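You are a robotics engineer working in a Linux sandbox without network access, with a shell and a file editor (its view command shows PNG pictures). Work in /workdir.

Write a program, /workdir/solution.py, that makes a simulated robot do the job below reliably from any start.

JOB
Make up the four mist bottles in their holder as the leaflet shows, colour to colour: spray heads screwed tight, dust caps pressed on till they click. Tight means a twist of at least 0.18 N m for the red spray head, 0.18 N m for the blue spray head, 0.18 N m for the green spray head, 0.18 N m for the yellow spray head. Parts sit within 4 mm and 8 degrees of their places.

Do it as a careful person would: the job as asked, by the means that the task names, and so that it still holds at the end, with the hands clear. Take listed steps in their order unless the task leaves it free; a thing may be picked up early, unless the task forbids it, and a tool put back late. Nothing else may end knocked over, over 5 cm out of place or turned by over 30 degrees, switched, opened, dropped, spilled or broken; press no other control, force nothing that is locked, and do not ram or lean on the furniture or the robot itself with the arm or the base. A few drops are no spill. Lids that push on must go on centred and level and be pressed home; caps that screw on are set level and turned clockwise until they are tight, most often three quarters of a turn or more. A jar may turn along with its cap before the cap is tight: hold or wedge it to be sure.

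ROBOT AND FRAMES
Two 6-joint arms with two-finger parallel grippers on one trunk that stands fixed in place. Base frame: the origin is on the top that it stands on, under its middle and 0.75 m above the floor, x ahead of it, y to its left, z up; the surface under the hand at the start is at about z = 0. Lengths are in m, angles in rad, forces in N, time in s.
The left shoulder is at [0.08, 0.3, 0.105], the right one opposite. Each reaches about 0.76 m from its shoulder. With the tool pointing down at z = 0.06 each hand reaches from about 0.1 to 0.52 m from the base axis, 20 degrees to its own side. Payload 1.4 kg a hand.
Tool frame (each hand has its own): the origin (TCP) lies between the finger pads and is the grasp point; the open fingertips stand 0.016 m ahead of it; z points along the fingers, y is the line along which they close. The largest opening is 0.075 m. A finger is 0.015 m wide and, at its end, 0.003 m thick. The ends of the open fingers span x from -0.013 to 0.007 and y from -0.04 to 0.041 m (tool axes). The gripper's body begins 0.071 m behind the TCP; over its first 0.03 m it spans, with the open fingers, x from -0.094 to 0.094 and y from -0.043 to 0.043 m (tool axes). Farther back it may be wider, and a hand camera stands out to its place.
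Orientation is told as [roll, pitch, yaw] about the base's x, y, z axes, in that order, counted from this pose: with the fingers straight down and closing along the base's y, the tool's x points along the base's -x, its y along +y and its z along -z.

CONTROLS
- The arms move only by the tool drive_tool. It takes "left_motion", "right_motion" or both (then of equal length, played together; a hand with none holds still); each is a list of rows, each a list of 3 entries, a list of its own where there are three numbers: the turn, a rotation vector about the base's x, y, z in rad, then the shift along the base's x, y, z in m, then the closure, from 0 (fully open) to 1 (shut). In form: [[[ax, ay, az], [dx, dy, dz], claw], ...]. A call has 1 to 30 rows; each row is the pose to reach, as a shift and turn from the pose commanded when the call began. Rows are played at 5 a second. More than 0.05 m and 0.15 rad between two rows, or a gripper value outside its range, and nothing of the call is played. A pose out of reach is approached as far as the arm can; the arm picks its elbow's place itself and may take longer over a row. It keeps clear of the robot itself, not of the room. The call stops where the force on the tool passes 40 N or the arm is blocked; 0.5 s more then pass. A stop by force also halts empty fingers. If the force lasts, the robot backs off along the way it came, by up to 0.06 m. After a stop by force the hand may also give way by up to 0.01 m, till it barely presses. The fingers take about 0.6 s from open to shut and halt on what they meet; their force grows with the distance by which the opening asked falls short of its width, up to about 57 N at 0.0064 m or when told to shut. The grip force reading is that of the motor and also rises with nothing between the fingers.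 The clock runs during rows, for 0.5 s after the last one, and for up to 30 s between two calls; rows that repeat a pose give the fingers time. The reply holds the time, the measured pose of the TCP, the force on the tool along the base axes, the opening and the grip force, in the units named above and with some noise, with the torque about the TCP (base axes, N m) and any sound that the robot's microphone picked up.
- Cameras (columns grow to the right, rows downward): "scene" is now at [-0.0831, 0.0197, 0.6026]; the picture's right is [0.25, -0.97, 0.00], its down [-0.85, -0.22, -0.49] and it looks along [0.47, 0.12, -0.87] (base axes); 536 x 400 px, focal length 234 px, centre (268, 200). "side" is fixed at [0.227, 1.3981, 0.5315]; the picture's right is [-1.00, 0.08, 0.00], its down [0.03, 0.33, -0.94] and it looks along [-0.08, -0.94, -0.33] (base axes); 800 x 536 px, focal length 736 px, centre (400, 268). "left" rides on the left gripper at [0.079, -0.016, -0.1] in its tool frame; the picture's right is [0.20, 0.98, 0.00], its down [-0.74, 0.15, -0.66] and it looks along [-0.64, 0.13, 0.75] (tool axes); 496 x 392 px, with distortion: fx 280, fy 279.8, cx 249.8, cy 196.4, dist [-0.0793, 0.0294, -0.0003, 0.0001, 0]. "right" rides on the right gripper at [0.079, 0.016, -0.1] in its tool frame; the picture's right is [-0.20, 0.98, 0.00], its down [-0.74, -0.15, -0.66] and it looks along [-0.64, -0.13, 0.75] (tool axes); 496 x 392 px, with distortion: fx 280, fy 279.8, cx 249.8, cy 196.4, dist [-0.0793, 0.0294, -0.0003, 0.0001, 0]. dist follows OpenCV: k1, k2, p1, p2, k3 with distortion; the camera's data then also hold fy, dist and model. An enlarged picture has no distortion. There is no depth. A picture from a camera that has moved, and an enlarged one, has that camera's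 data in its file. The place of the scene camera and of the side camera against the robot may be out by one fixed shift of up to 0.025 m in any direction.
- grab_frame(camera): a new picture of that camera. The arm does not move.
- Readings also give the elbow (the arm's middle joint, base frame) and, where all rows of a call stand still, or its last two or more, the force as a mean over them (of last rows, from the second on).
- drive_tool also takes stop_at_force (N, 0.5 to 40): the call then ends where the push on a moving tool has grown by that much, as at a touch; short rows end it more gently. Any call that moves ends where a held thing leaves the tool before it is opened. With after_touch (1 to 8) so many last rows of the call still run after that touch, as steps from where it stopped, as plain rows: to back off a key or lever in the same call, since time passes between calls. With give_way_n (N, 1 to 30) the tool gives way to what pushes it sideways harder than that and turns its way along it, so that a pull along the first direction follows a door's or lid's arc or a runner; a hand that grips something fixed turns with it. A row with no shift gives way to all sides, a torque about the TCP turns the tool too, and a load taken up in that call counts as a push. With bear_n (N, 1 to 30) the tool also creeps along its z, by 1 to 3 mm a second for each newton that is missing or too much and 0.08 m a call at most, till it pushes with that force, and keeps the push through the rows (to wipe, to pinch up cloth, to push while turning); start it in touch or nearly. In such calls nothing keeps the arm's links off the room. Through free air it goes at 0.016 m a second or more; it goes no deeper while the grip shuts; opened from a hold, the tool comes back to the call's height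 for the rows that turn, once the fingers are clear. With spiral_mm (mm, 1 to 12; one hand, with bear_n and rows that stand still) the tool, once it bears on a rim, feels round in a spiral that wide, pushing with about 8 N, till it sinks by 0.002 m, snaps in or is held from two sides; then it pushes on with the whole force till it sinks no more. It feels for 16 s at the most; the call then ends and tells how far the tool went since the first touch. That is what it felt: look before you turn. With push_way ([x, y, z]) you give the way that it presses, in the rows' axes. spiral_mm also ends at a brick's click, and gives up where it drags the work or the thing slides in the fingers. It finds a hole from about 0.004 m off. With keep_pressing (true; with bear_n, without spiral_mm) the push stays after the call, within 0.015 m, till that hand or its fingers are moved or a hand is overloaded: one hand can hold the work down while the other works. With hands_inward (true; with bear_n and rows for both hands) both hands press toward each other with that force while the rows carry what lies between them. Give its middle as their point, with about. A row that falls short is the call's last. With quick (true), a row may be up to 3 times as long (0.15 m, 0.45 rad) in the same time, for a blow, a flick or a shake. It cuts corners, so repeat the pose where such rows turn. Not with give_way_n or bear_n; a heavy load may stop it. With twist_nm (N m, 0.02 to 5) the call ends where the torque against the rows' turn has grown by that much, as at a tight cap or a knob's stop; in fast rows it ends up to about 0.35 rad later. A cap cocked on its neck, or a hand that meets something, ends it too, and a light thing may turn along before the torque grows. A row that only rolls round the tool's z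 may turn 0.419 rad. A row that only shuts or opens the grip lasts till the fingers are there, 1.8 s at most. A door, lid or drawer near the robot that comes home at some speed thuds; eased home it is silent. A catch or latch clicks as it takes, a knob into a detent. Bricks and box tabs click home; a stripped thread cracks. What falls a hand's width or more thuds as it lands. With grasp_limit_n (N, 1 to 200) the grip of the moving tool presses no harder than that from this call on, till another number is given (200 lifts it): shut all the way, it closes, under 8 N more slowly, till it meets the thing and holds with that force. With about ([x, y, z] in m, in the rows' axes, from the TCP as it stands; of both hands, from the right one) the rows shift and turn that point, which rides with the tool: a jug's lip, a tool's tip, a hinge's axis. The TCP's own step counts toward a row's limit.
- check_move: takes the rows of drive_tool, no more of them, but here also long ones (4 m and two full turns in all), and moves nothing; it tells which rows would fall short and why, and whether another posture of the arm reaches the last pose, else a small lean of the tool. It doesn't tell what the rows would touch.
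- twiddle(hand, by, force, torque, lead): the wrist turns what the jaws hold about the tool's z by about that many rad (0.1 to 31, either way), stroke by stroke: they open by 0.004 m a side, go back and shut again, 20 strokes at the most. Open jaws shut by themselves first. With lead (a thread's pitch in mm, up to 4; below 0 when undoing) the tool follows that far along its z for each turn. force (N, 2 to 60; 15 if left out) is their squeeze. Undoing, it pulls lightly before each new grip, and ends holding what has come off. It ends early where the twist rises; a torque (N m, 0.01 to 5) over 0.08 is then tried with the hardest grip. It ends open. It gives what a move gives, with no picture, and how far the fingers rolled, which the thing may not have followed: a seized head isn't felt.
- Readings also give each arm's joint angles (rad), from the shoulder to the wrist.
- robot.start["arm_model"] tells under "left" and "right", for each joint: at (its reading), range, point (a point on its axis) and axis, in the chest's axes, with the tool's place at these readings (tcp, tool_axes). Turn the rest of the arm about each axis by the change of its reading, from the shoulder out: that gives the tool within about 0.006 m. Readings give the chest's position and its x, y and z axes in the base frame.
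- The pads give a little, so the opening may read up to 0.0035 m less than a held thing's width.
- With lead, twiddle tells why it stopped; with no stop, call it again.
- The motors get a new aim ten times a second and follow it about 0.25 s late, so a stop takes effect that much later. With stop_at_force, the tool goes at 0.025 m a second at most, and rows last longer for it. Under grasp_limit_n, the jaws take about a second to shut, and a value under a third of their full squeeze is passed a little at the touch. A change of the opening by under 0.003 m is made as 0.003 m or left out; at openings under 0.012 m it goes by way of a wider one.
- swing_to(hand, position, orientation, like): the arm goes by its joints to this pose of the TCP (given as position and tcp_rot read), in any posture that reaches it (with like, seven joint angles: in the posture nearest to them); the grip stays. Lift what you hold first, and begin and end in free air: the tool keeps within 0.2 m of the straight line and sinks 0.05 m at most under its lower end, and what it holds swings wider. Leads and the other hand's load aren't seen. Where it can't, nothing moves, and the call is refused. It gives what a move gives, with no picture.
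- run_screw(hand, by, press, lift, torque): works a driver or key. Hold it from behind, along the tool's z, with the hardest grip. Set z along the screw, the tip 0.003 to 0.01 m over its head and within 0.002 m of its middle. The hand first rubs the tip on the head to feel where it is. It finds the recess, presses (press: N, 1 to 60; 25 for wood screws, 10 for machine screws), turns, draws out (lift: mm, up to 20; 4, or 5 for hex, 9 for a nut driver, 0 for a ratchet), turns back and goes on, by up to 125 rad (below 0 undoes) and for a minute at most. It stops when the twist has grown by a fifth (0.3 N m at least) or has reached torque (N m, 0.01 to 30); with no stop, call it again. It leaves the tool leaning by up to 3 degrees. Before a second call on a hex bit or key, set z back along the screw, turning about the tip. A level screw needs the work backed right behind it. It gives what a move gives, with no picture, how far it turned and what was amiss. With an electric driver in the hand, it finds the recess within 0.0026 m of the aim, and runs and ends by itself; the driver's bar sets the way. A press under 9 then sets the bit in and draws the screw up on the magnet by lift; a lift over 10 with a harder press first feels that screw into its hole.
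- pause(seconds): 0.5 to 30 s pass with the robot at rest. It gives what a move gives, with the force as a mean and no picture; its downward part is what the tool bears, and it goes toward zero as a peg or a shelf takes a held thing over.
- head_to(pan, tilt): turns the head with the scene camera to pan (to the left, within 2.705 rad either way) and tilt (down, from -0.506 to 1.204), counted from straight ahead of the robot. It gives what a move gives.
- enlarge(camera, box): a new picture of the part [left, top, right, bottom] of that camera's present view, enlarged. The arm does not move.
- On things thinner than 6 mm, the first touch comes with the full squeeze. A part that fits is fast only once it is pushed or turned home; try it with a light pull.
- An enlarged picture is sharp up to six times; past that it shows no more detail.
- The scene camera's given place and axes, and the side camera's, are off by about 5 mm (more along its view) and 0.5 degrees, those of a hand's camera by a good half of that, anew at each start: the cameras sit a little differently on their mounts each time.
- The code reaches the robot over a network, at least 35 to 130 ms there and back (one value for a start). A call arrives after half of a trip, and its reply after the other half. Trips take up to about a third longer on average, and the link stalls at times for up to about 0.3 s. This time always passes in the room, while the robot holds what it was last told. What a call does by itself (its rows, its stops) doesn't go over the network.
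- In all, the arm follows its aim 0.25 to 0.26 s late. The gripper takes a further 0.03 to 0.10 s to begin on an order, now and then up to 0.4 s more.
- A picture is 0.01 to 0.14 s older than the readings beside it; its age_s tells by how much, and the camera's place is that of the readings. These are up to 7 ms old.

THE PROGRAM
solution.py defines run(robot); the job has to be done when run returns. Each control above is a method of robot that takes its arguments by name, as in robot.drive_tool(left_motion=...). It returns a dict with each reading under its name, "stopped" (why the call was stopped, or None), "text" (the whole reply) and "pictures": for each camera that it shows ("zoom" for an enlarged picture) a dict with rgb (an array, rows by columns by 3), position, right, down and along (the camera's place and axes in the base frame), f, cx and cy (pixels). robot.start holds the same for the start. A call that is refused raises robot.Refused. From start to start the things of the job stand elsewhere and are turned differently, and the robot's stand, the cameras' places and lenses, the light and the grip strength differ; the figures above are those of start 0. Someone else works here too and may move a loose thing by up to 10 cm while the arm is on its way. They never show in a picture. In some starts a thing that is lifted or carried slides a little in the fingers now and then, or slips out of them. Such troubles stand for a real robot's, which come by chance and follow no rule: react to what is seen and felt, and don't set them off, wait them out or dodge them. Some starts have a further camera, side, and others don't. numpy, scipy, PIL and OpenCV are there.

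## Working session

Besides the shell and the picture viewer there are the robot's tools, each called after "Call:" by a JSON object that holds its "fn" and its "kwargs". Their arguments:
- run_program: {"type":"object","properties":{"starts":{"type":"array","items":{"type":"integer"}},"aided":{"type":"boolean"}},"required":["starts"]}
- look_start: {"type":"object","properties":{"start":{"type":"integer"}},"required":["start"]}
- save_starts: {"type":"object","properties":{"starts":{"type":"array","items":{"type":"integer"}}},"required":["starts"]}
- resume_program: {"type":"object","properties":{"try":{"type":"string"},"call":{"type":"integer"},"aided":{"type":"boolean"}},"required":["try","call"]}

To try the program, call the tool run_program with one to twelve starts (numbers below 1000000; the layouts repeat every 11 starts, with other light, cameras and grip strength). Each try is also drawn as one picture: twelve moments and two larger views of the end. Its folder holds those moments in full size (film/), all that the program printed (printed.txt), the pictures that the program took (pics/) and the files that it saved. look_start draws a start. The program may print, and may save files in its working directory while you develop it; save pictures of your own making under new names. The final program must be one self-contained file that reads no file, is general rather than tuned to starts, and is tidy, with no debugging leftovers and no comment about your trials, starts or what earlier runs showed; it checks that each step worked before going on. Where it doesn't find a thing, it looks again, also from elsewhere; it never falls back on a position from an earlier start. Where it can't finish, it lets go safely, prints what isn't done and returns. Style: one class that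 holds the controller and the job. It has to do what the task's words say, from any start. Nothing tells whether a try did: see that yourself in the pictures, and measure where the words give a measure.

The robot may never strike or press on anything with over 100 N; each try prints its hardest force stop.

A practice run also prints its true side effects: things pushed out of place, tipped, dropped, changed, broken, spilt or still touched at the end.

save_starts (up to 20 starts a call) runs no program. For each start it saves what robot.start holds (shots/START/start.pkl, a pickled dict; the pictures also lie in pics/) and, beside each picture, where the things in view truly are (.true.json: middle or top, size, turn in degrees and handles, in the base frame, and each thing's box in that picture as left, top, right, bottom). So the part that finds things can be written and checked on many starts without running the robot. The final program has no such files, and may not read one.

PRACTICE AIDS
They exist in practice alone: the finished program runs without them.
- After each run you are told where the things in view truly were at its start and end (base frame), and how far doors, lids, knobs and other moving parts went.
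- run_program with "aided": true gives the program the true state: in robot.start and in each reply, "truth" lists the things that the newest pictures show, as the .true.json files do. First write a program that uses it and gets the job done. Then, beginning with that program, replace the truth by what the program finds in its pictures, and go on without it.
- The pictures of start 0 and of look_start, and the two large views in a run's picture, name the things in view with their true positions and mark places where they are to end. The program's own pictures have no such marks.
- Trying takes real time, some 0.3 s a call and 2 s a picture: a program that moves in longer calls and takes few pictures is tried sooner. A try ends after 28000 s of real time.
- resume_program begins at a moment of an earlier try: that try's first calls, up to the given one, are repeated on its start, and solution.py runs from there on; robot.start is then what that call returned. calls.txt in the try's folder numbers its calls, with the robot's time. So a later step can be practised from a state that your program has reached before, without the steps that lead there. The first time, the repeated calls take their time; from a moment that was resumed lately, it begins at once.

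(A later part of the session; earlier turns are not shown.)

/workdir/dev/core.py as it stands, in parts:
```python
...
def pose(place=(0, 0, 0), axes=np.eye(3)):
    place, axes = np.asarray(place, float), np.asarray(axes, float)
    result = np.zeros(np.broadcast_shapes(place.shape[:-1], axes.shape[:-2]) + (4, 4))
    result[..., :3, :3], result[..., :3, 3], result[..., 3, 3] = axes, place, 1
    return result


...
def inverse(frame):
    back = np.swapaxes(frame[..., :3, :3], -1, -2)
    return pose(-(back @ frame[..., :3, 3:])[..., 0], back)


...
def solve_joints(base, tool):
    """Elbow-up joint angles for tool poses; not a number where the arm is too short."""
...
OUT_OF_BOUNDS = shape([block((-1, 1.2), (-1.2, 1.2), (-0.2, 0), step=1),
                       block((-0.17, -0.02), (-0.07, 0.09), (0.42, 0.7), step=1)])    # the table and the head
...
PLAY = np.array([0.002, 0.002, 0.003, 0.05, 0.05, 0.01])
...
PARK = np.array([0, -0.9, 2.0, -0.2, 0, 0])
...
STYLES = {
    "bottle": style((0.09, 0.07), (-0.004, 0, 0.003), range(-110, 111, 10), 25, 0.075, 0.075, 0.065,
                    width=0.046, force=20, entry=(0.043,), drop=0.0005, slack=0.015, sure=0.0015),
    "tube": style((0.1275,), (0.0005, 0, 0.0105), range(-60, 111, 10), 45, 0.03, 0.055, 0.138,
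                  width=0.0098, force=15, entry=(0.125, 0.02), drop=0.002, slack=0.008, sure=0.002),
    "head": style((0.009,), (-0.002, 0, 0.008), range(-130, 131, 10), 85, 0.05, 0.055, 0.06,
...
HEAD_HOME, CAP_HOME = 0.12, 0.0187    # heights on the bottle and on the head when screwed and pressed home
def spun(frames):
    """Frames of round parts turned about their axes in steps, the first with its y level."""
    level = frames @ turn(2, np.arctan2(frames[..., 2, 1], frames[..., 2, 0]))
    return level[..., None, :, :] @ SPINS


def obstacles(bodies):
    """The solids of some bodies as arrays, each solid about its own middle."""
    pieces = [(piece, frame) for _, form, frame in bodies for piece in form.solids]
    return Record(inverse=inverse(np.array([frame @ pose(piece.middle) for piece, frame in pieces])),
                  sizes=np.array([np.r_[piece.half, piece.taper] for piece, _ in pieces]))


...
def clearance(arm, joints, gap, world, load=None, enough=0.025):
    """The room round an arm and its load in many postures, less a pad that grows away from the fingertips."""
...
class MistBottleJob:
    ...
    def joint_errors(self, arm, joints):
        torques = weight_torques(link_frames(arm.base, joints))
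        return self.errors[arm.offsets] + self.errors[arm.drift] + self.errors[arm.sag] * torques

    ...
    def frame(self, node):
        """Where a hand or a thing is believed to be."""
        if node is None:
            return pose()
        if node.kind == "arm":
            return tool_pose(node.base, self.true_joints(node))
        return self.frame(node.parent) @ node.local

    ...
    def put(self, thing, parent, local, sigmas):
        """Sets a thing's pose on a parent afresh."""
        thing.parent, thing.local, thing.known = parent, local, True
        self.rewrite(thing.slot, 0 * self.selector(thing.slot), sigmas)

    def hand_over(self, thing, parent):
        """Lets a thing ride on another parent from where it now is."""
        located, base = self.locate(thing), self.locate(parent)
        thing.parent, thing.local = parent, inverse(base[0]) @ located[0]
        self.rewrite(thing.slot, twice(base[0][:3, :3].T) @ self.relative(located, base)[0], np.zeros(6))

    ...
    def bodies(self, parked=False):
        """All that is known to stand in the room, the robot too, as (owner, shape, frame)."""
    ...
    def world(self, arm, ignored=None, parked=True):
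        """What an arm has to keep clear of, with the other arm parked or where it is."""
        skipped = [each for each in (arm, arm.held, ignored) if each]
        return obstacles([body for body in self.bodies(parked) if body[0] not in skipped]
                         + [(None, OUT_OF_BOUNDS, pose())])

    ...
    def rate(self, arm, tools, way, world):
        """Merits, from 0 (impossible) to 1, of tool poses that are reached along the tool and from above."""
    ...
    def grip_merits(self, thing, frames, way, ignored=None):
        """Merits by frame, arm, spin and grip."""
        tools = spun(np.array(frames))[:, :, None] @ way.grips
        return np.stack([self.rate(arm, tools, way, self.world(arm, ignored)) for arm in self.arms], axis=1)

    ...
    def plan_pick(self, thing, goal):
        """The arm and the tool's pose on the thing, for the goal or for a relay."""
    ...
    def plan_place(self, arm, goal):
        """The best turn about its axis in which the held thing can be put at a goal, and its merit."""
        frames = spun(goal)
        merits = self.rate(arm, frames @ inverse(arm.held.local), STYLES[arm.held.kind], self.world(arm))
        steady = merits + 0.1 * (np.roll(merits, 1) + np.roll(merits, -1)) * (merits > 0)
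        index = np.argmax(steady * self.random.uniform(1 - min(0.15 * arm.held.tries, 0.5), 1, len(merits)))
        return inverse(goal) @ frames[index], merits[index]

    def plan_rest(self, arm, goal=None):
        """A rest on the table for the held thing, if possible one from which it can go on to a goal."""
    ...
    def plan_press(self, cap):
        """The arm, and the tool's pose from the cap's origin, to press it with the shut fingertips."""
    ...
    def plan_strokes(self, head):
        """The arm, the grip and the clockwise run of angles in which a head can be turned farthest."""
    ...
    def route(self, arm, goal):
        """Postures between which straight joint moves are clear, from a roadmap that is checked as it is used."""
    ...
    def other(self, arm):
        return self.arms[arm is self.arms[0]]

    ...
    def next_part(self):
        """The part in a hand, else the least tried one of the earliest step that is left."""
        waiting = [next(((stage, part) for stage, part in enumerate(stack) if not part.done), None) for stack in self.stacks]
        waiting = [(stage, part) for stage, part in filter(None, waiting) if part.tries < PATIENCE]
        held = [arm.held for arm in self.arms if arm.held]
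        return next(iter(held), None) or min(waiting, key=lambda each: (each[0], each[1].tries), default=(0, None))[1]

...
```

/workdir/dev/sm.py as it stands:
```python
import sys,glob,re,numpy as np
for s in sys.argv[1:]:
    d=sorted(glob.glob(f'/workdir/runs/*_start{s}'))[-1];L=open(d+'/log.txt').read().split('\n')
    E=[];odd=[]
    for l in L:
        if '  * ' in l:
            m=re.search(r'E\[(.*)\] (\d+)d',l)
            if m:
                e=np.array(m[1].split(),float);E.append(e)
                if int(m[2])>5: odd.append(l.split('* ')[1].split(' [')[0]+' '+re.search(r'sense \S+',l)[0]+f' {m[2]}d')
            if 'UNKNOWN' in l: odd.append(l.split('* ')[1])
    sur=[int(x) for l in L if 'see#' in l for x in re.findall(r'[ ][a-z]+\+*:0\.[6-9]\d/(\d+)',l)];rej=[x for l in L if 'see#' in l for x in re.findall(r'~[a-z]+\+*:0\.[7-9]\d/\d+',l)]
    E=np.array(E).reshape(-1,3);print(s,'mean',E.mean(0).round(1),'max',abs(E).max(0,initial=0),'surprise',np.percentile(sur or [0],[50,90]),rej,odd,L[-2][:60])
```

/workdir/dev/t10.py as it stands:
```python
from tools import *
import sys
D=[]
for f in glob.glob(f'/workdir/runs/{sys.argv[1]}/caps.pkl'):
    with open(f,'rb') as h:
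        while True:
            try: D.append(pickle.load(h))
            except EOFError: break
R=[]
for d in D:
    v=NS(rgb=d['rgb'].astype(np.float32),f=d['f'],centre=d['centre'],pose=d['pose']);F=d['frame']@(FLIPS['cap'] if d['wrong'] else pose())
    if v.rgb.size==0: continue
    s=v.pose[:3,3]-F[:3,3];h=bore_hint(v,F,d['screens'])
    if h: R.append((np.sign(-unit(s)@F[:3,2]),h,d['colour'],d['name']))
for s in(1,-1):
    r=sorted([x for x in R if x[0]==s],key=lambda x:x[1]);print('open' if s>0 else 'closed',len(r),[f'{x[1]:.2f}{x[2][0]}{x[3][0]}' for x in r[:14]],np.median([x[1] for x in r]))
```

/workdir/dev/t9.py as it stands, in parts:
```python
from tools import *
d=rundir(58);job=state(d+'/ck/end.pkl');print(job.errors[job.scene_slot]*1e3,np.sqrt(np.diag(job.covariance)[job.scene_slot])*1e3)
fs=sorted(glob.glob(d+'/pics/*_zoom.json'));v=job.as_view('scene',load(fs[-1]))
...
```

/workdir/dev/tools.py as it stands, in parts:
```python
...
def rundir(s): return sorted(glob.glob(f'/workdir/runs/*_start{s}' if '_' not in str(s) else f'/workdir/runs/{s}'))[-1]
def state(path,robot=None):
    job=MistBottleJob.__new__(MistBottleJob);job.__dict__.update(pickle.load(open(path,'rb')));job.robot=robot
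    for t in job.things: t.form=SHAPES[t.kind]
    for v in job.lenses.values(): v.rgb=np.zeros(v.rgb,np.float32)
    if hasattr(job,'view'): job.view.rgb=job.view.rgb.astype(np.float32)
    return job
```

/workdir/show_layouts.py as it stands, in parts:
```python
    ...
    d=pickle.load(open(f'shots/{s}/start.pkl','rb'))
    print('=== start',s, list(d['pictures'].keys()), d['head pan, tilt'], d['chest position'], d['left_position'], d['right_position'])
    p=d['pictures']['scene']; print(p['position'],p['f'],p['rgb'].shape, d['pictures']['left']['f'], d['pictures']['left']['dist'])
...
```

Call:
{"fn": "run_program", "kwargs": {"starts": [61,62,63,64,65,69], "aided": true}}

```text
start 61: the program ran to its end; ended at 208 s after 114 calls; force stops 0; side effects: none; picture: runs/026_start61/film.png
truly, at the start (base frame, m): bottle holder middle [0.361, 0.022, 0.02], turned 97.0 degrees; red mist bottle middle [0.223, 0.397, 0.068], turned -138.0 degrees; dip tube middle [0.381, -0.288, 0.077], turned -98.0 degrees; blue mist bottle middle [0.135, 0.037, 0.068], turned -118.0 degrees; dip tube middle [0.375, -0.336, 0.077], turned -98.0 degrees; green mist bottle middle [0.355, 0.25, 0.068], turned 53.0 degrees; dip tube middle [0.369, -0.383, 0.077], turned -98.0 degrees; yellow mist bottle middle [0.2, 0.125, 0.068], turned 179.0 degrees; dip tube middle [0.362, -0.431, 0.077], turned -98.0 degrees; red spray head middle [0.26, -0.172, 0.013], turned -180.0 degrees; red dust cap middle [0.293, -0.411, 0.012], turned 136.0 degrees; blue spray head middle [0.154, -0.226, 0.013], turned -77.0 degrees; blue dust cap middle [0.092, -0.033, 0.012], turned 102.0 degrees; green spray head middle [0.346, -0.216, 0.013], turned 35.0 degrees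; green dust cap middle [0.136, -0.391, 0.012], turned 33.0 degrees; yellow spray head middle [0.486, -0.251, 0.013], turned -119.0 degrees
truly, at the end (base frame, m): bottle holder middle [0.361, 0.022, 0.02], turned 97.0 degrees; red mist bottle middle [0.223, 0.397, 0.068], turned -138.0 degrees; dip tube middle [0.381, -0.288, 0.077], turned -98.0 degrees; blue mist bottle middle [0.135, 0.037, 0.068], turned -118.0 degrees; dip tube middle [0.375, -0.336, 0.077], turned -98.0 degrees; green mist bottle middle [0.355, 0.25, 0.068], turned 53.0 degrees; dip tube middle [0.369, -0.383, 0.077], turned -98.0 degrees; yellow mist bottle middle [0.2, 0.125, 0.068], turned 179.0 degrees; dip tube middle [0.362, -0.431, 0.077], turned -98.0 degrees; red spray head middle [0.26, -0.172, 0.013], turned -180.0 degrees; red dust cap middle [0.293, -0.411, 0.012], turned 136.0 degrees; blue spray head middle [0.154, -0.226, 0.013], turned -77.0 degrees; blue dust cap middle [0.092, -0.033, 0.012], turned 102.0 degrees; green spray head middle [0.346, -0.216, 0.013], turned 35.0 degrees; green dust cap middle [0.136, -0.391, 0.012], turned 33.0 degrees; yellow spray head middle [0.486, -0.251, 0.013], turned -119.0 degrees

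start 62: the program ran to its end; ended at 110 s after 62 calls; force stops 0; side effects: none; picture: runs/026_start62/film.png
truly, at the start (base frame, m): bottle holder middle [0.287, 0.288, 0.02], turned -92.0 degrees; red mist bottle middle [0.332, 0.682, 0.068], turned -36.0 degrees; dip tube middle [0.427, -0.003, 0.077], turned -87.0 degrees; blue mist bottle middle [0.299, 0.536, 0.068], turned -126.0 degrees; dip tube middle [0.429, -0.051, 0.077], turned -87.0 degrees; green mist bottle middle [0.09, 0.497, 0.068], turned 141.0 degrees; dip tube middle [0.431, -0.099, 0.077], turned -87.0 degrees; yellow mist bottle middle [0.203, 0.399, 0.068], turned -90.0 degrees; dip tube middle [0.433, -0.147, 0.077], turned -87.0 degrees; red spray head middle [0.189, 0.146, 0.013], turned 56.0 degrees; red dust cap middle [0.384, 0.126, 0.012], turned -23.0 degrees; blue spray head middle [0.134, -0.217, 0.013], turned -47.0 degrees; blue dust cap middle [0.38, 0.25, 0.012], turned 177.0 degrees; green spray head middle [0.096, 0.118, 0.013], turned -43.0 degrees; green dust cap middle [0.247, 0.053, 0.012], turned -166.0 degrees; yellow spray head middle [0.117, -0.005, 0.013], turned -21.0 degrees
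truly, at the end (base frame, m): bottle holder middle [0.287, 0.288, 0.02], turned -92.0 degrees; red mist bottle middle [0.332, 0.682, 0.068], turned -36.0 degrees; dip tube middle [0.427, -0.003, 0.077], turned -87.0 degrees; blue mist bottle middle [0.299, 0.536, 0.068], turned -126.0 degrees; dip tube middle [0.429, -0.051, 0.077], turned -87.0 degrees; green mist bottle middle [0.09, 0.497, 0.068], turned 141.0 degrees; dip tube middle [0.431, -0.099, 0.077], turned -87.0 degrees; yellow mist bottle middle [0.203, 0.399, 0.068], turned -90.0 degrees; dip tube middle [0.433, -0.147, 0.077], turned -87.0 degrees; red spray head middle [0.189, 0.146, 0.013], turned 56.0 degrees; red dust cap middle [0.384, 0.126, 0.012], turned -23.0 degrees; blue spray head middle [0.134, -0.217, 0.013], turned -47.0 degrees; blue dust cap middle [0.38, 0.25, 0.012], turned 177.0 degrees; green spray head middle [0.096, 0.118, 0.013], turned -43.0 degrees; green dust cap middle [0.247, 0.053, 0.012], turned -166.0 degrees; yellow spray head middle [0.117, -0.005, 0.013], turned -21.0 degrees

start 63: the program ran to its end; ended at 118 s after 58 calls; force stops 0; side effects: none; picture: runs/026_start63/film.png
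truly, at the start (base frame, m): bottle holder middle [0.282, -0.13, 0.02], turned -90.0 degrees; red mist bottle middle [0.426, -0.15, 0.068], turned 36.0 degrees; dip tube middle [0.309, -0.407, 0.077], turned -75.0 degrees; blue mist bottle middle [0.385, 0.135, 0.068], turned -85.0 degrees; dip tube middle [0.321, -0.453, 0.077], turned -75.0 degrees; green mist bottle middle [0.203, 0.188, 0.068], turned 53.0 degrees; dip tube middle [0.334, -0.5, 0.077], turned -75.0 degrees; yellow mist bottle middle [0.183, -0.132, 0.068], turned 96.0 degrees; dip tube middle [0.346, -0.546, 0.077], turned -75.0 degrees; red spray head middle [0.021, -0.569, 0.013], turned 132.0 degrees; red dust cap middle [0.54, -0.465, 0.012], turned 17.0 degrees; blue spray head middle [0.418, -0.283, 0.013], turned 117.0 degrees; blue dust cap middle [0.429, -0.221, 0.012], turned -145.0 degrees; green spray head middle [0.178, -0.202, 0.013], turned -102.0 degrees; green dust cap middle [0.315, -0.667, 0.012], turned 25.0 degrees; yellow spray head middle [0.185, -0.592, 0.013], turned -93.0 degrees
truly, at the end (base frame, m): bottle holder middle [0.282, -0.13, 0.02], turned -90.0 degrees; red mist bottle middle [0.426, -0.15, 0.068], turned 36.0 degrees; dip tube middle [0.309, -0.407, 0.077], turned -75.0 degrees; blue mist bottle middle [0.385, 0.135, 0.068], turned -85.0 degrees; dip tube middle [0.321, -0.453, 0.077], turned -75.0 degrees; green mist bottle middle [0.203, 0.188, 0.068], turned 53.0 degrees; dip tube middle [0.334, -0.5, 0.077], turned -75.0 degrees; yellow mist bottle middle [0.183, -0.132, 0.068], turned 96.0 degrees; dip tube middle [0.346, -0.546, 0.077], turned -75.0 degrees; red spray head middle [0.021, -0.569, 0.013], turned 132.0 degrees; red dust cap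 middle [0.54, -0.465, 0.012], turned 17.0 degrees; blue spray head middle [0.418, -0.283, 0.013], turned 117.0 degrees; blue dust cap middle [0.429, -0.221, 0.012], turned -145.0 degrees; green spray head middle [0.178, -0.202, 0.013], turned -102.0 degrees; green dust cap middle [0.315, -0.667, 0.012], turned 25.0 degrees; yellow spray head middle [0.185, -0.592, 0.013], turned -93.0 degrees

start 64: the program ran to its end; ended at 131 s after 85 calls; force stops 0; side effects: none; picture: runs/026_start64/film.png
truly, at the start (base frame, m): bottle holder middle [0.185, 0.505, 0.02], turned 175.0 degrees; red mist bottle middle [0.397, 0.55, 0.068], turned -145.0 degrees; dip tube middle [0.393, 0.106, 0.077], turned -89.0 degrees; blue mist bottle middle [0.293, 0.72, 0.068], turned -133.0 degrees; dip tube middle [0.394, 0.058, 0.077], turned -89.0 degrees; green mist bottle middle [0.211, 0.871, 0.068], turned 95.0 degrees; dip tube middle [0.395, 0.01, 0.077], turned -89.0 degrees; yellow mist bottle middle [0.087, 0.663, 0.068], turned 98.0 degrees; dip tube middle [0.396, -0.038, 0.077], turned -89.0 degrees; red spray head middle [0.232, 0.391, 0.013], turned -43.0 degrees; red dust cap middle [0.313, 0.345, 0.012], turned -156.0 degrees; blue spray head middle [0.167, -0.108, 0.013], turned -123.0 degrees; blue dust cap middle [0.169, 0.088, 0.012], turned -107.0 degrees; green spray head middle [0.362, 0.323, 0.013], turned 179.0 degrees; green dust cap middle [0.253, -0.003, 0.012], turned 51.0 degrees; yellow spray head middle [0.212, 0.198, 0.013], turned -80.0 degrees
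truly, at the end (base frame, m): bottle holder middle [0.185, 0.505, 0.02], turned 175.0 degrees; red mist bottle middle [0.397, 0.55, 0.068], turned -145.0 degrees; blue mist bottle middle [0.293, 0.72, 0.068], turned -133.0 degrees; dip tube middle [0.394, 0.058, 0.077], turned -89.0 degrees; green mist bottle middle [0.211, 0.871, 0.068], turned 95.0 degrees; dip tube middle [0.395, 0.01, 0.077], turned -89.0 degrees; yellow mist bottle middle [0.087, 0.663, 0.068], turned 98.0 degrees; dip tube middle [0.396, -0.038, 0.077], turned -89.0 degrees; red spray head middle [0.232, 0.391, 0.013], turned -43.0 degrees; red dust cap middle [0.313, 0.345, 0.012], turned -156.0 degrees; blue spray head middle [0.167, -0.108, 0.013], turned -123.0 degrees; blue dust cap middle [0.169, 0.088, 0.012], turned -107.0 degrees; green spray head middle [0.362, 0.323, 0.013], turned 179.0 degrees; green dust cap middle [0.253, -0.003, 0.012], turned 51.0 degrees; yellow dust cap middle [0.055, 0.121, 0.012], turned 5.0 degrees; leaflet middle [0.605, 0.354, 0.133], turned -76.0 degrees

start 65: the program ran to its end; ended at 120 s after 70 calls; force stops 0; side effects: none; picture: runs/026_start65/film.png
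truly, at the start (base frame, m): bottle holder middle [0.286, 0.22, 0.02], turned -29.0 degrees; red mist bottle middle [0.524, 0.554, 0.068], turned -59.0 degrees; dip tube middle [0.269, -0.036, 0.077], turned -150.0 degrees; blue mist bottle middle [0.584, 0.412, 0.068], turned 35.0 degrees; dip tube middle [0.228, -0.06, 0.077], turned -150.0 degrees; green mist bottle middle [0.643, 0.582, 0.068], turned -65.0 degrees; dip tube middle [0.186, -0.085, 0.077], turned -150.0 degrees; yellow mist bottle middle [0.501, 0.272, 0.068], turned 123.0 degrees; dip tube middle [0.145, -0.109, 0.077], turned -150.0 degrees; red spray head middle [0.281, -0.198, 0.013], turned -39.0 degrees; red dust cap middle [0.035, 0.103, 0.012], turned 168.0 degrees; blue spray head middle [0.018, -0.158, 0.013], turned 130.0 degrees; blue dust cap middle [0.099, 0.122, 0.012], turned 127.0 degrees; green spray head middle [0.054, -0.085, 0.013], turned 56.0 degrees; green dust cap middle [0.32, -0.107, 0.012], turned -88.0 degrees; yellow spray head middle [0.132, 0.184, 0.013], turned -172.0 degrees
truly, at the end (base frame, m): bottle holder middle [0.286, 0.22, 0.02], turned -29.0 degrees; red mist bottle middle [0.524, 0.554, 0.068], turned -59.0 degrees; dip tube middle [0.269, -0.036, 0.077], turned -150.0 degrees; blue mist bottle middle [0.584, 0.412, 0.068], turned 35.0 degrees; dip tube middle [0.228, -0.06, 0.077], turned -150.0 degrees; green mist bottle middle [0.643, 0.582, 0.068], turned -65.0 degrees; dip tube middle [0.186, -0.085, 0.077], turned -150.0 degrees; yellow mist bottle middle [0.501, 0.272, 0.068], turned 123.0 degrees; dip tube middle [0.145, -0.109, 0.077], turned -150.0 degrees; red spray head middle [0.281, -0.198, 0.013], turned -39.0 degrees; red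 dust cap middle [0.035, 0.103, 0.012], turned 168.0 degrees; blue spray head middle [0.018, -0.158, 0.013], turned 130.0 degrees; blue dust cap middle [0.099, 0.122, 0.012], turned 127.0 degrees; green spray head middle [0.054, -0.085, 0.013], turned 56.0 degrees; green dust cap middle [0.32, -0.107, 0.012], turned -88.0 degrees; yellow spray head middle [0.132, 0.184, 0.013], turned -172.0 degrees

start 69: the program ran to its end; ended at 118 s after 69 calls; force stops 0; side effects: none; picture: runs/026_start69/film.png
truly, at the start (base frame, m): bottle holder middle [0.282, 0.17, 0.02], turned -90.0 degrees; red mist bottle middle [0.213, 0.406, 0.068], turned 157.0 degrees; dip tube middle [0.369, -0.08, 0.077], turned -84.0 degrees; blue mist bottle middle [0.367, 0.243, 0.068], turned -170.0 degrees; dip tube middle [0.375, -0.128, 0.077], turned -84.0 degrees; green mist bottle middle [0.312, 0.494, 0.068], turned -66.0 degrees; dip tube middle [0.38, -0.176, 0.077], turned -84.0 degrees; yellow mist bottle middle [0.264, 0.591, 0.068], turned -174.0 degrees; dip tube middle [0.386, -0.224, 0.077], turned -84.0 degrees; red spray head middle [0.136, 0.17, 0.013], turned -20.0 degrees; red dust cap middle [0.392, 0.156, 0.012], turned 84.0 degrees; blue spray head middle [0.456, -0.118, 0.013], turned -30.0 degrees; blue dust cap middle [0.204, 0.125, 0.012], turned 174.0 degrees; green spray head middle [0.159, -0.325, 0.013], turned 138.0 degrees; green dust cap middle [0.371, 0.084, 0.012], turned -169.0 degrees; yellow spray head middle [0.055, -0.085, 0.013], turned -10.0 degrees
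truly, at the end (base frame, m): bottle holder middle [0.282, 0.17, 0.02], turned -90.0 degrees; red mist bottle middle [0.213, 0.406, 0.068], turned 157.0 degrees; dip tube middle [0.369, -0.08, 0.077], turned -84.0 degrees; blue mist bottle middle [0.367, 0.243, 0.068], turned -170.0 degrees; dip tube middle [0.375, -0.128, 0.077], turned -84.0 degrees; green mist bottle middle [0.312, 0.494, 0.068], turned -66.0 degrees; dip tube middle [0.38, -0.176, 0.077], turned -84.0 degrees; yellow mist bottle middle [0.264, 0.591, 0.068], turned -174.0 degrees; dip tube middle [0.386, -0.224, 0.077], turned -84.0 degrees; red spray head middle [0.136, 0.17, 0.013], turned -20.0 degrees; red dust cap middle [0.392, 0.156, 0.012], turned 84.0 degrees; blue spray head middle [0.456, -0.118, 0.013], turned -30.0 degrees; blue dust cap middle [0.204, 0.125, 0.012], turned 174.0 degrees; green spray head middle [0.159, -0.325, 0.013], turned 138.0 degrees; green dust cap middle [0.371, 0.084, 0.012], turned -169.0 degrees; yellow spray head middle [0.055, -0.085, 0.013], turned -10.0 degrees
```

```bash
cd /workdir/dev; export PYTHONPATH=$PYTHONPATH:/workdir/dev:/workdir; python sm.py 61 62 63 64 65 69; python t10.py '026*'; for s in 61 62 63 64 65 69; do cat ../runs/026_start$s/printed.txt; done
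```

```text
61 mean [ 2.4 -1.5  0.1] max [5.  4.6 2.4] surprise [2. 9.] ['~rhe:0.79/1', '~ghe:0.97/6', '~ho:0.88/38', '~ho:0.95/29', '~ho:0.93/32', '~ra:0.92/39', '~rhe:0.90/1'] [] [115 208s]  real 182.84696292877197 cpu 38.784587779
62 mean [ 1.6  2.  -0.1] max [3.8 9.2 1.2] surprise [1. 5.] [] [] [63 110s]  real 136.35258984565735 cpu 35.618547788
63 mean [-0.6 -1.4 -0. ] max [3.2 4.3 1.7] surprise [2. 6.] [] [] [59 116s]  real 131.7205352783203 cpu 42.439855875
64 mean [ 3.   3.9 -0. ] max [3.7 5.3 1.8] surprise [2.  9.3] ['~rca:0.92/33', '~bhe:0.94/34', '~ra:0.99/0'] [] [86 130s]  real 141.9280128479004 cpu 32.43049243
65 mean [ 1.7  0.6 -0.1] max [5.1 6.4 1.6] surprise [2. 7.] ['~rhe:0.90/0', '~ra:0.98/5'] [] [71 118s]  real 150.68285703659058 cpu 43.288401397
69 mean [ 1.1 -0.8 -0.1] max [3.3 4.5 1.9] surprise [2.  7.1] [] [] [70 118s]  real 148.49489784240723 cpu 49.690021857
open 13 ['0.17bs', '0.34bs', '0.35gs', '0.36bs', '0.43gs', '0.43rr', '0.45rl', '0.55rs', '0.62rs', '0.65gr', '0.66rl', '0.77gs', '0.86gl'] 0.44939464315950883
closed 8 ['0.16rs', '0.30bs', '0.31bs', '0.46gs', '0.49gs', '0.54bl', '0.55bs', '0.73gr'] 0.47542892933000147
```

```bash
cd /workdir/dev; export PYTHONPATH=$PYTHONPATH:/workdir/dev:/workdir; cat > t11.py <<'EOF'
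import os;os.environ['OPENBLAS_NUM_THREADS']='1'
from tools import *
import sys,traceback
def setq(job,arm,q): arm.joints=q-job.joint_errors(arm,q)
def go(job,arm,tool):
    q=solve_joints(arm.base,tool);r=job.route(arm,q);setq(job,arm,q);return len(r)
def sim(s):
    job=state(rundir(s)+'/ck/end.pkl')
    for a in job.arms: setq(job,a,PARK.copy())
    print('== start',s,'layout',s%11)
    while part:=job.next_part():
        t0=time.process_time();out=[];way=STYLES[part.kind]
        try:
            for k in range(3):
                arm,grip=job.plan_pick(part,job.goal(part));T=job.frame(part)@grip;setq(job,job.other(arm),PARK.copy());arm.gap=way.opening
                m=job.rate(arm,T[None],way,job.world(arm,part))[0]
                n=go(job,arm,T@pose(-way.back*Z));setq(job,arm,solve_joints(arm.base,T));job.hand_over(part,arm);arm.held=part;arm.gap=way.width
                setq(job,arm,solve_joints(arm.base,pose(way.lift*Z)@T))
                spin,merit=job.plan_place(arm,job.goal(part));out.append(f'{arm.name[0]} lean{math.degrees(math.asin(np.clip(part.local[0,2],-1,1))) if part.local[2,2]<0 else 180-math.degrees(math.asin(np.clip(part.local[0,2],-1,1))):.0f} {m:.2f}/{merit:.2f} r{n}')
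                goal,par,loc=job.goal(part)@spin,part.support,part.seat@spin
                if merit<.1:
                    rest=job.plan_rest(arm,job.goal(part));out.append(f'rest{rest.merit:.2f}')
                    if rest.merit>merit+.05:
                        spin,merit=job.plan_place(arm,rest.frame);goal=loc=rest.frame@spin;par=None
                if merit<=0: raise RuntimeError('no place')
                T=goal@inverse(part.local);out.append(f'r{go(job,arm,pose(way.lift*Z)@T)}')
                setq(job,arm,solve_joints(arm.base,T@pose(-way.back*Z)));arm.held=None;arm.gap=way.opening;job.put(part,par,loc,.1*PLAY)
                if par: break
            else: raise RuntimeError('loop')
            if part.kind=='head':
                arm,grip,ang=job.plan_strokes(part);out.append(f'screw {arm.name[0]} lean{math.degrees(math.acos(-grip[2,2])):.0f} arc{np.degrees(np.ptp(ang)):.0f}');part.local[2,3]=HEAD_HOME
            if part.kind=='cap':
                arm,grip=job.plan_press(part);out.append(f'press {arm.name[0]} lean{math.degrees(math.acos(-grip[2,2])):.0f}')
            part.done=True
        except RuntimeError as e:
            out.append('!! '+str(e));part.tries+=3
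            for a in job.arms:
                if a.held: a.held=None;job.put(part,part.support,part.seat,.1*PLAY);part.done=True
                setq(job,a,PARK.copy())
        print(f' {(part.colour or " ")[0]}{part.kind[:2]} {time.process_time()-t0:3.0f}s',*out,end=' |' if part.colour!='yellow' and part is not job.tubes[3] else '\n',flush=True)
for s in sys.argv[1:]: sim(int(s))
EOF
(timeout 550 python t11.py 55 56 57 69 59 60 > /tmp/o1 2>&1 &  timeout 550 python t11.py 61 62 63 64 65 > /tmp/o2 2>&1; wait); cat /tmp/o1 /tmp/o2
```

```text
== start 55 layout 0
 rbo   1s r lean-60 0.99/0.98 r1 r2 | bbo   2s l lean-20 1.00/0.95 r1 r2 | gbo   0s !! no grip takes the green mist bottle to its place | ybo   1s r lean-50 1.00/1.00 r1 r2
 gbo   0s !! no grip takes the green mist bottle to its place |  tu   1s l lean-80 0.67/0.77 r2 r1 |  tu   0s r lean-80 0.65/0.86 r1 r1 |  tu   1s r lean-80 0.64/0.86 r2 r2
 rhe   5s r lean240 0.93/0.00 r2 rest0.85 r2 r lean270 0.95/0.96 r1 r2 screw l lean25 arc120 | bhe   6s r lean130 0.24/0.00 r3 rest0.93 r1 r lean-80 0.94/0.98 r2 r2 screw l lean25 arc120 | yhe   1s r lean-80 0.95/1.00 r2 r2 screw l lean25 arc110
 rca   1s r lean270 0.60/0.97 r2 r2 press l lean20 | bca   7s r lean270 0.61/0.98 r2 r2 press l lean20 | yca   0s l lean270 0.52/0.96 r1 r1 press l lean30
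== start 56 layout 1
 rbo   0s l lean-30 1.00/1.00 r1 r1 | bbo   1s l lean-30 0.81/0.98 r1 r2 | gbo   0s r lean-30 0.99/0.98 r1 r1 | ybo   1s r lean-30 1.00/0.96 r2 r1
  tu   3s r lean-80 0.60/0.00 r3 rest0.65 r3 l lean-80 0.65/0.83 r1 r2 |  tu   0s r lean-50 0.45/0.50 r1 r2 |  tu   0s r lean-80 0.69/0.79 r2 r2 |  tu   0s r lean-80 0.71/0.79 r2 r2
 rhe   7s r lean230 0.76/0.00 r3 rest0.77 r2 l lean-70 0.90/1.00 r1 r2 screw l lean50 arc120 | bhe   5s r lean100 0.95/0.00 r1 rest0.96 r2 l lean-90 0.96/0.99 r1 r2 screw r lean15 arc100 | ghe   5s r lean110 0.77/0.00 r2 rest0.94 r3 l lean-90 0.94/1.00 r2 r3 screw r lean15 arc120 | yhe   4s r lean110 0.22/0.00 r1 rest0.93 r2 r lean-80 0.93/0.93 r2 r2 screw r lean25 arc130
 rca   7s r lean-90 0.66/0.00 r3 rest0.59 r3 l lean-90 0.59/1.00 r1 r2 press l lean40 | bca   6s r lean-90 0.62/0.00 r1 rest0.59 r3 l lean-90 0.59/0.99 r1 r2 press r lean20 | gca   2s r lean-90 0.48/0.05 r2 rest0.56 r2 r lean-80 0.56/0.67 r1 r2 press r lean20 | yca   1s r lean-80 0.55/0.92 r3 r2 press r lean20
== start 57 layout 2
 rbo   1s l lean-30 1.00/1.00 r1 r1 | bbo   2s r lean-30 1.00/0.95 r1 r2 | gbo   1s r lean-30 0.99/0.95 r2 r3 | ybo   1s r lean50 0.87/0.90 r2 r2
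  tu   1s r lean-80 0.55/0.80 r2 r2 |  tu   1s r lean-70 0.50/0.72 r2 r2 |  tu   0s r lean-60 0.51/0.66 r2 r2 |  tu   0s r lean-40 0.51/0.68 r1 r1
 rhe   0s !! no grip takes the red spray head to its place | bhe   5s r lean250 0.99/0.00 r2 rest0.93 r2 l lean-80 0.93/0.95 r1 r2 screw r lean15 arc110 | ghe   0s !! no grip takes the green spray head to its place | yhe   2s r lean130 0.77/0.00 r2 rest0.59 r1 r lean60 0.59/0.78 r2 r1 screw r lean20 arc120
 rhe   0s !! no grip takes the red spray head to its place | ghe   0s !! no grip takes the green spray head to its place | bca   3s r lean-90 0.24/0.00 r3 rest0.59 r2 l lean270 0.59/0.96 r1 r2 press r lean20 | yca   3s r lean80 0.39/0.00 r1 rest0.43 r2 l lean-80 0.54/0.87 r2 r3 press r lean20
== start 69 layout 3
 rbo   1s l lean-20 0.97/0.97 r2 r1 | bbo   0s l lean-20 1.00/0.97 r2 r2 | gbo   1s l lean-20 1.00/0.98 r2 r3 | ybo   1s l lean-20 1.00/0.99 r3 r2
  tu   0s r lean-80 0.54/0.85 r2 r2 |  tu   0s r lean-80 0.67/0.85 r2 r2 |  tu   0s r lean-80 0.65/0.85 r1 r2 |  tu   0s r lean-90 0.71/0.90 r2 r2
 rhe   4s l lean-80 0.69/0.00 r2 rest0.81 r1 r lean-80 0.91/0.82 r1 r2 screw l lean15 arc90 | bhe   0s !! no grip takes the blue spray head to its place | ghe   0s !! no grip takes the green spray head to its place | yhe   4s l lean250 0.86/0.00 r1 rest0.95 r2 r lean270 0.95/0.99 r2 r2 screw l lean30 arc130
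 bhe   0s !! no grip takes the blue spray head to its place | ghe   0s !! no grip takes the green spray head to its place | rca   0s !! no grip takes the red dust cap to its place | yca   1s r lean70 0.25/0.72 r2 r2 press l lean20
 rca   0s !! no grip takes the red dust cap to its place |== start 59 layout 4
 rbo   1s l lean-20 0.97/1.00 r2 r2 | bbo   0s r lean-30 1.00/1.00 r1 r1 | gbo   1s l lean-30 0.80/0.98 r2 r2 | ybo   1s r lean-20 1.00/1.00 r1 r2
  tu   1s l lean-80 0.71/0.36 r2 r1 |  tu   0s l lean-80 0.65/0.81 r2 r1 |  tu   0s r lean-80 0.64/0.84 r2 r2 |  tu   0s r lean-80 0.53/0.80 r2 r2
 rhe   0s !! no grip takes the red spray head to its place | bhe   3s r lean100 0.98/0.00 r1 rest0.93 r2 r lean-80 0.94/0.95 r2 r2 screw l lean30 arc120 | ghe   6s l lean260 0.94/0.00 r2 rest0.95 r2 l lean270 0.95/0.96 r1 r2 screw r lean30 arc130 | yhe   4s r lean100 0.45/0.00 r1 rest0.68 r2 l lean270 0.75/0.67 r2 r2 screw r lean15 arc120
 rhe   0s !! no grip takes the red spray head to its place | bca   4s l lean260 0.37/0.00 r1 rest0.43 r1 l lean270 0.61/0.61 r1 r3 press l lean20 | gca   0s !! no grip takes the green dust cap to its place | yca   3s r lean90 0.56/0.00 r2 rest0.61 r1 l lean270 0.61/0.96 r2 r2 press r lean20
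 gca   0s !! no grip takes the green dust cap to its place |== start 60 layout 5
 rbo   1s l lean-20 1.00/1.00 r1 r1 | bbo   0s r lean-60 0.99/0.84 r1 r2 | gbo   1s l lean-20 0.98/0.97 r3 r1 | ybo   0s l lean-30 1.00/0.96 r2 r1
  tu   0s r lean-90 0.71/0.89 r1 r2 |  tu   0s r lean-80 0.70/0.80 r2 r1 |  tu   0s r lean-80 0.69/0.81 r2 r1 |  tu   0s l lean-80 0.65/0.79 r1 r1
 rhe   3s r lean250 0.24/0.00 r2 rest0.97 r2 r lean-90 0.97/0.98 r1 r2 screw l lean25 arc140 | bhe   2s r lean-90 0.99/0.68 r3 r3 screw l lean15 arc130 | ghe   0s !! no grip takes the green spray head to its place | yhe   2s l lean60 0.61/0.90 r2 r3 screw l lean15 arc130
 ghe   0s !! no grip takes the green spray head to its place | rca   1s r lean270 0.49/1.00 r1 r2 press l lean20 | bca   1s r lean-90 0.57/0.95 r2 r2 press l lean20 | yca   0s !! no grip takes the yellow dust cap to its place
 yca   0s !! no grip takes the yellow dust cap to its place
== start 61 layout 6
 rbo   1s l lean-30 0.96/1.00 r2 r2 | bbo   1s l lean-20 1.00/1.00 r2 r2 | gbo   0s l lean-20 1.00/0.99 r2 r1 | ybo   0s l lean-20 0.98/0.99 r1 r2
  tu   0s l lean-80 0.63/0.86 r2 r1 |  tu   0s r lean-80 0.61/0.85 r2 r2 |  tu   0s r lean-80 0.63/0.84 r2 r1 |  tu   0s r lean-80 0.63/0.84 r2 r1
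 rhe   2s r lean270 0.96/0.97 r2 r2 screw r lean35 arc130 | bhe   4s r lean130 0.65/0.00 r2 rest0.69 r2 l lean70 0.69/0.88 r1 r2 screw r lean35 arc120 | ghe   3s r lean230 0.75/0.00 r2 rest0.74 r2 r lean270 0.96/0.97 r1 r2 screw l lean25 arc110 | yhe   4s r lean90 0.77/0.00 r2 rest0.84 r2 r lean-80 0.91/0.95 r2 r2 screw l lean25 arc120
 rca  13s r lean120 0.49/0.00 r3 rest0.49 r2 r lean270 0.51/0.97 r2 r2 press r lean30 | bca   0s l lean270 0.55/0.97 r1 r2 press r lean30 | gca   1s r lean-60 0.37/0.97 r2 r2 press l lean30 | yca   1s r lean-90 0.49/0.97 r2 r2 press l lean20
== start 62 layout 7
 rbo   1s l lean-30 0.99/0.95 r1 r2 | bbo   1s l lean-20 1.00/0.97 r2 r2 | gbo   1s l lean-20 0.97/0.96 r2 r2 | ybo   1s l lean-20 0.87/0.98 r2 r4
  tu   1s l lean-70 0.52/0.70 r2 r2 |  tu   0s l lean-60 0.54/0.64 r2 r2 |  tu   0s r lean270 0.68/0.88 r1 r2 |  tu   0s r lean270 0.67/0.91 r2 r2
 rhe   3s l lean260 0.47/0.00 r2 rest0.92 r2 l lean-70 0.94/0.92 r2 r1 screw l lean15 arc130 | bhe  14s r lean130 0.45/0.00 r1 rest0.19 r1 r lean-70 0.23/0.20 r2 r3 screw l lean15 arc110 | ghe   4s r lean100 0.97/0.00 r2 rest0.93 r2 r lean270 0.93/0.96 r2 r2 screw l lean15 arc110 | yhe   3s r lean100 0.99/0.00 r2 rest0.93 r1 r lean270 0.94/0.99 r2 r2 screw l lean15 arc120
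 rca   0s l lean70 0.25/0.56 r1 r2 press l lean20 | bca   2s l lean-60 0.23/0.62 r2 r2 press l lean20 | gca   1s r lean260 0.17/0.66 r1 r3 press l lean20 | yca   1s l lean60 0.13/0.73 r2 r2 press l lean20
== start 63 layout 8
 rbo   1s r lean-20 1.00/1.00 r1 r1 | bbo   1s l lean-20 1.00/1.00 r1 r2 | gbo   2s r lean-30 1.00/0.96 r1 r2 | ybo   1s r lean-20 0.96/0.96 r3 r3
  tu   1s r lean-80 0.58/0.86 r2 r2 |  tu   1s r lean-80 0.62/0.81 r2 r3 |  tu   2s r lean-80 0.60/0.63 r3 r2 |  tu   0s r lean-40 0.51/0.53 r3 r2
 rhe   1s r lean60 0.64/0.90 r3 r2 screw l lean30 arc130 | bhe   5s r lean260 0.98/0.00 r3 rest0.93 r2 l lean-90 0.93/0.96 r2 r2 screw r lean25 arc130 | ghe   2s l lean-80 0.39/0.95 r3 r2 screw r lean15 arc120 | yhe  11s r lean100 0.96/0.00 r1 rest0.86 r3 l lean-90 0.86/0.95 r2 r2 screw r lean15 arc110
 rca   7s r lean240 0.12/0.00 r1 rest0.17 r2 r lean270 0.61/0.96 r1 r2 press r lean20 | bca   2s r lean-80 0.44/0.94 r2 r2 press r lean20 | gca   4s r lean260 0.41/0.00 r2 rest0.43 r1 r lean-80 0.56/0.94 r1 r2 press r lean20 | yca  17s r lean-90 0.61/0.00 r2 rest0.58 r0 l lean-90 0.58/0.96 r2 r2 press r lean20
== start 64 layout 9
 rbo   0s l lean-20 1.00/1.00 r1 r1 | bbo   1s l lean-30 1.00/0.96 r2 r2 | gbo   1s l lean-50 1.00/0.93 r2 r2 | ybo   1s l lean-20 1.00/0.95 r1 r2
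  tu   2s l lean-80 0.65/0.75 r2 r2 |  tu   1s l lean-80 0.60/0.75 r2 r2 |  tu   1s l lean-50 0.44/0.62 r2 r2 |  tu   1s l lean-50 0.45/0.26 r2 r2
 rhe   3s l lean90 0.22/0.00 r2 rest0.82 r3 l lean-80 0.93/0.95 r2 r2 screw l lean25 arc140 | bhe   3s l lean100 0.97/0.00 r2 rest0.65 r2 l lean70 0.65/0.88 r2 r1 screw l lean20 arc130 | ghe   6s !! no grip takes the green spray head to its place | yhe   6s !! no grip takes the yellow spray head to its place
 ghe   6s !! no grip takes the green spray head to its place | yhe   7s !! no grip takes the yellow spray head to its place
 rca   0s l lean270 0.59/0.57 r1 r2 press l lean20 | bca   1s l lean-70 0.48/0.94 r2 r2 press l lean20 |== start 65 layout 10
 rbo   4s l lean-40 1.00/0.00 r1 rest0.98 r2 r lean-50 0.98/0.99 r1 r1 | bbo   4s l lean-40 0.99/0.00 r1 rest1.00 r1 l lean-20 1.00/0.97 r1 r1 | gbo   5s l lean-60 0.95/0.00 r2 rest0.96 r1 l lean-20 1.00/1.00 r1 r2 | ybo   0s l lean-20 1.00/1.00 r2 r1
  tu   2s !! no grip takes the dip tube to its place |  tu   0s r lean-70 0.57/0.77 r2 r1 |  tu   1s r lean-80 0.60/0.85 r3 r2 |  tu   0s l lean-80 0.65/0.79 r1 r2
  tu   2s !! no grip takes the dip tube to its place | bhe   4s l lean80 0.72/0.00 r2 rest0.74 r3 r lean-90 0.94/0.99 r1 r2 screw r lean50 arc80 | ghe   4s r lean80 0.09/0.00 r2 rest0.71 r3 r lean-80 0.92/1.00 r2 r2 screw l lean25 arc120 | yhe   5s l lean120 0.43/0.00 r1 rest0.92 r3 l lean-70 0.93/0.92 r2 r2 screw l lean25 arc110
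 bca   0s r lean260 0.36/0.99 r1 r2 press l lean30 | gca   0s !! no grip takes the green dust cap to its place | yca   4s r lean90 0.60/0.00 r1 rest0.57 r2 r lean-90 0.58/0.98 r2 r2 press l lean30
 gca   0s !! no grip takes the green dust cap to its place |
```

```bash
cd /workdir/dev; export PYTHONPATH=$PYTHONPATH:/workdir/dev:/workdir; cat > t12.py <<'EOF'
import os;os.environ['OPENBLAS_NUM_THREADS']='1'
from tools import *
def why(job,part,frame):
    way=STYLES[part.kind];tools=(spun(frame)[:,None]@way.grips).reshape(-1,4,4)
    ok=(abs(tools[:,2,1])<.45)&(tools[:,2,2]<.7);tools=tools[ok];best=[]
    for arm in job.arms:
        J=[solve_joints(arm.base,pose(l*way.lift*Z)@tools@pose(-b*way.back*Z)) for b,l in((0,0),(1,0),(0,1))]
        room=np.array([job.room(arm,j) for j in J]);k=room.min(0)>.04
        if not k.any(): best.append(f'{arm.name[0]}: kin {room.max(1).round(2)}');continue
        B=[b for b in job.bodies(True) if b[0] not in(arm,part)]+[(None,OUT_OF_BOUNDS,pose())]
        cl=np.array([clearance(arm,j[k],way.opening,obstacles(B)) for j in J]);i=(cl-np.array([[.001],[.004],[.004]])).min(0).argmax();st=cl[:,i].argmin()
        c=[clearance(arm,J[st][k][i][None],way.opening,obstacles([b]))[0] for b in B];b=B[int(np.argmin(c))]
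        best.append(f'{arm.name[0]}: n{k.sum()} cl{(cl[:,i]*1e3).round(1)} room{room[:,k][:,i].min():.2f} tz{tools[k][i][2,2]:.2f} by {"self" if np.ptp(c)==0 else b[0].name if b[0] else "fix"}')
    return best
for s,k,i in[(55,'bottles',2),(57,'heads',0),(57,'heads',2),(69,'heads',1),(69,'heads',2),(69,'caps',0),(59,'heads',0),(59,'caps',2),(60,'heads',2),(60,'caps',3),(64,'heads',2),(64,'heads',3),(65,'tubes',0),(65,'caps',2)]:
    job=state(rundir(s)+'/ck/end.pkl');part=getattr(job,k)[i]
    for st in range(['bottles','tubes','heads','caps'].index(k)):
        for stack in job.stacks: p=stack[st];job.put(p,p.support,p.seat,.1*PLAY)
    F=job.frame(part);print(s,part.name,F[:3,3].round(2),F[:3,2].round(1),'here',why(job,part,F),'there',job.grip_merits(part,[job.goal(part)],STYLES[part.kind],part).max((0,2,3)).round(2))
EOF
python t12.py; python lay.py
```

```text
55 green mist bottle [ 0.12  0.41 -0.  ] [-0. -0.  1.] here ['l: n19 cl[-10.2  -7.7  -9.5] room0.05 tz-0.98 by self', 'r: n64 cl[-10.9 -10.3 -10.6] room0.38 tz0.00 by fix'] there [1. 1.]
57 red spray head [ 0.45 -0.63  0.02] [-0.8  0.6 -0.3] here ['l: kin [-1. -1. -1.]', 'r: n35 cl[-2.9  0.7  8.8] room0.13 tz-0.95 by tube rack'] there [1. 1.]
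57 green spray head [ 0.35 -0.76  0.02] [ 0.5  0.8 -0.3] here ['l: kin [-1. -1. -1.]', 'r: n38 cl[-1.4 22.2 25. ] room0.13 tz-0.94 by tube rack'] there [1.   0.99]
69 blue spray head [ 0.47 -0.1   0.02] [-0.5 -0.8 -0.3] here ['l: n4 cl[ 0.1 22.6 23.4] room0.10 tz-0.87 by fix', 'r: n42 cl[-5.2  6.5 14.5] room0.14 tz-0.95 by tube rack'] there [1. 1.]
69 green spray head [ 0.14 -0.34  0.02] [ 0.6  0.7 -0.3] here ['l: n20 cl[-17.2 -10.3  -2.5] room0.15 tz-0.55 by fix', 'r: n41 cl[ 0.1 25.   2.6] room0.04 tz-0.90 by fix'] there [1. 1.]
69 red dust cap [0.38 0.16 0.01] [ 1.  -0.1 -0. ] here ['l: n27 cl[ 0.3 19.  25. ] room0.05 tz-0.97 by fix', 'r: n12 cl[-13.1 -11.1  -8.5] room0.20 tz-0.76 by bottle holder'] there [0.96 0.96]
59 red spray head [ 0.38 -0.16  0.02] [-0.3  0.9 -0.3] here ['l: n30 cl[-0.6  4.6 14.7] room0.16 tz-0.80 by tube rack', 'r: n53 cl[ 2.5  5.5 18. ] room0.20 tz-0.96 by fix'] there [1.   0.99]
59 green dust cap [ 0.15 -0.35  0.01] [ 0.9  0.4 -0. ] here ['l: kin [-1. -1. -1.]', 'r: n56 cl[-4.  13.8 -4.1] room0.16 tz-0.92 by self'] there [1.   0.99]
60 green spray head [0.4  0.16 0.02] [ 1.   0.  -0.3] here ['l: n19 cl[-0.3 14.1 25. ] room0.05 tz-0.90 by fix', 'r: n3 cl[-13.7  -3.8   4.8] room0.11 tz-0.87 by blue mist bottle'] there [1. 1.]
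60 yellow dust cap [ 0.35 -0.08  0.01] [ 0.8  0.6 -0. ] here ['l: n41 cl[ 1.2 25.  24. ] room0.33 tz-0.98 by fix', 'r: n25 cl[-1.6 25.  24.9] room0.67 tz-0.77 by tube rack'] there [1.   0.96]
64 green spray head [0.36 0.31 0.02] [ 0.   1.  -0.3] here ['l: n64 cl[ 9. 25. 25.] room0.42 tz-1.00 by fix', 'r: kin [-0.01 -0.1  -0.  ]'] there [0.98 0.  ]
64 yellow spray head [0.24 0.2  0.02] [-0.9 -0.2 -0.3] here ['l: n78 cl[ 9.1 25.  25. ] room0.35 tz-1.00 by fix', 'r: n42 cl[ 6.1  8.7 25. ] room0.10 tz-0.81 by fix'] there [0.97 0.  ]
65 dip tube [ 0.15 -0.11  0.01] [-0.  0.  1.] here ['l: n72 cl[ 5.1 18.9 25. ] room0.41 tz-0.17 by tube rack', 'r: n16 cl[ 3.9  0.8 17.2] room0.13 tz-0.64 by self'] there [0.  0.9]
65 green dust cap [ 0.34 -0.11  0.01] [-1. -0. -0.] here ['l: n64 cl[0.4 5.8 7. ] room0.07 tz-0.98 by tube rack', 'r: n46 cl[ 0.9 25.  25. ] room0.39 tz-0.98 by fix'] there [1. 1.]
```

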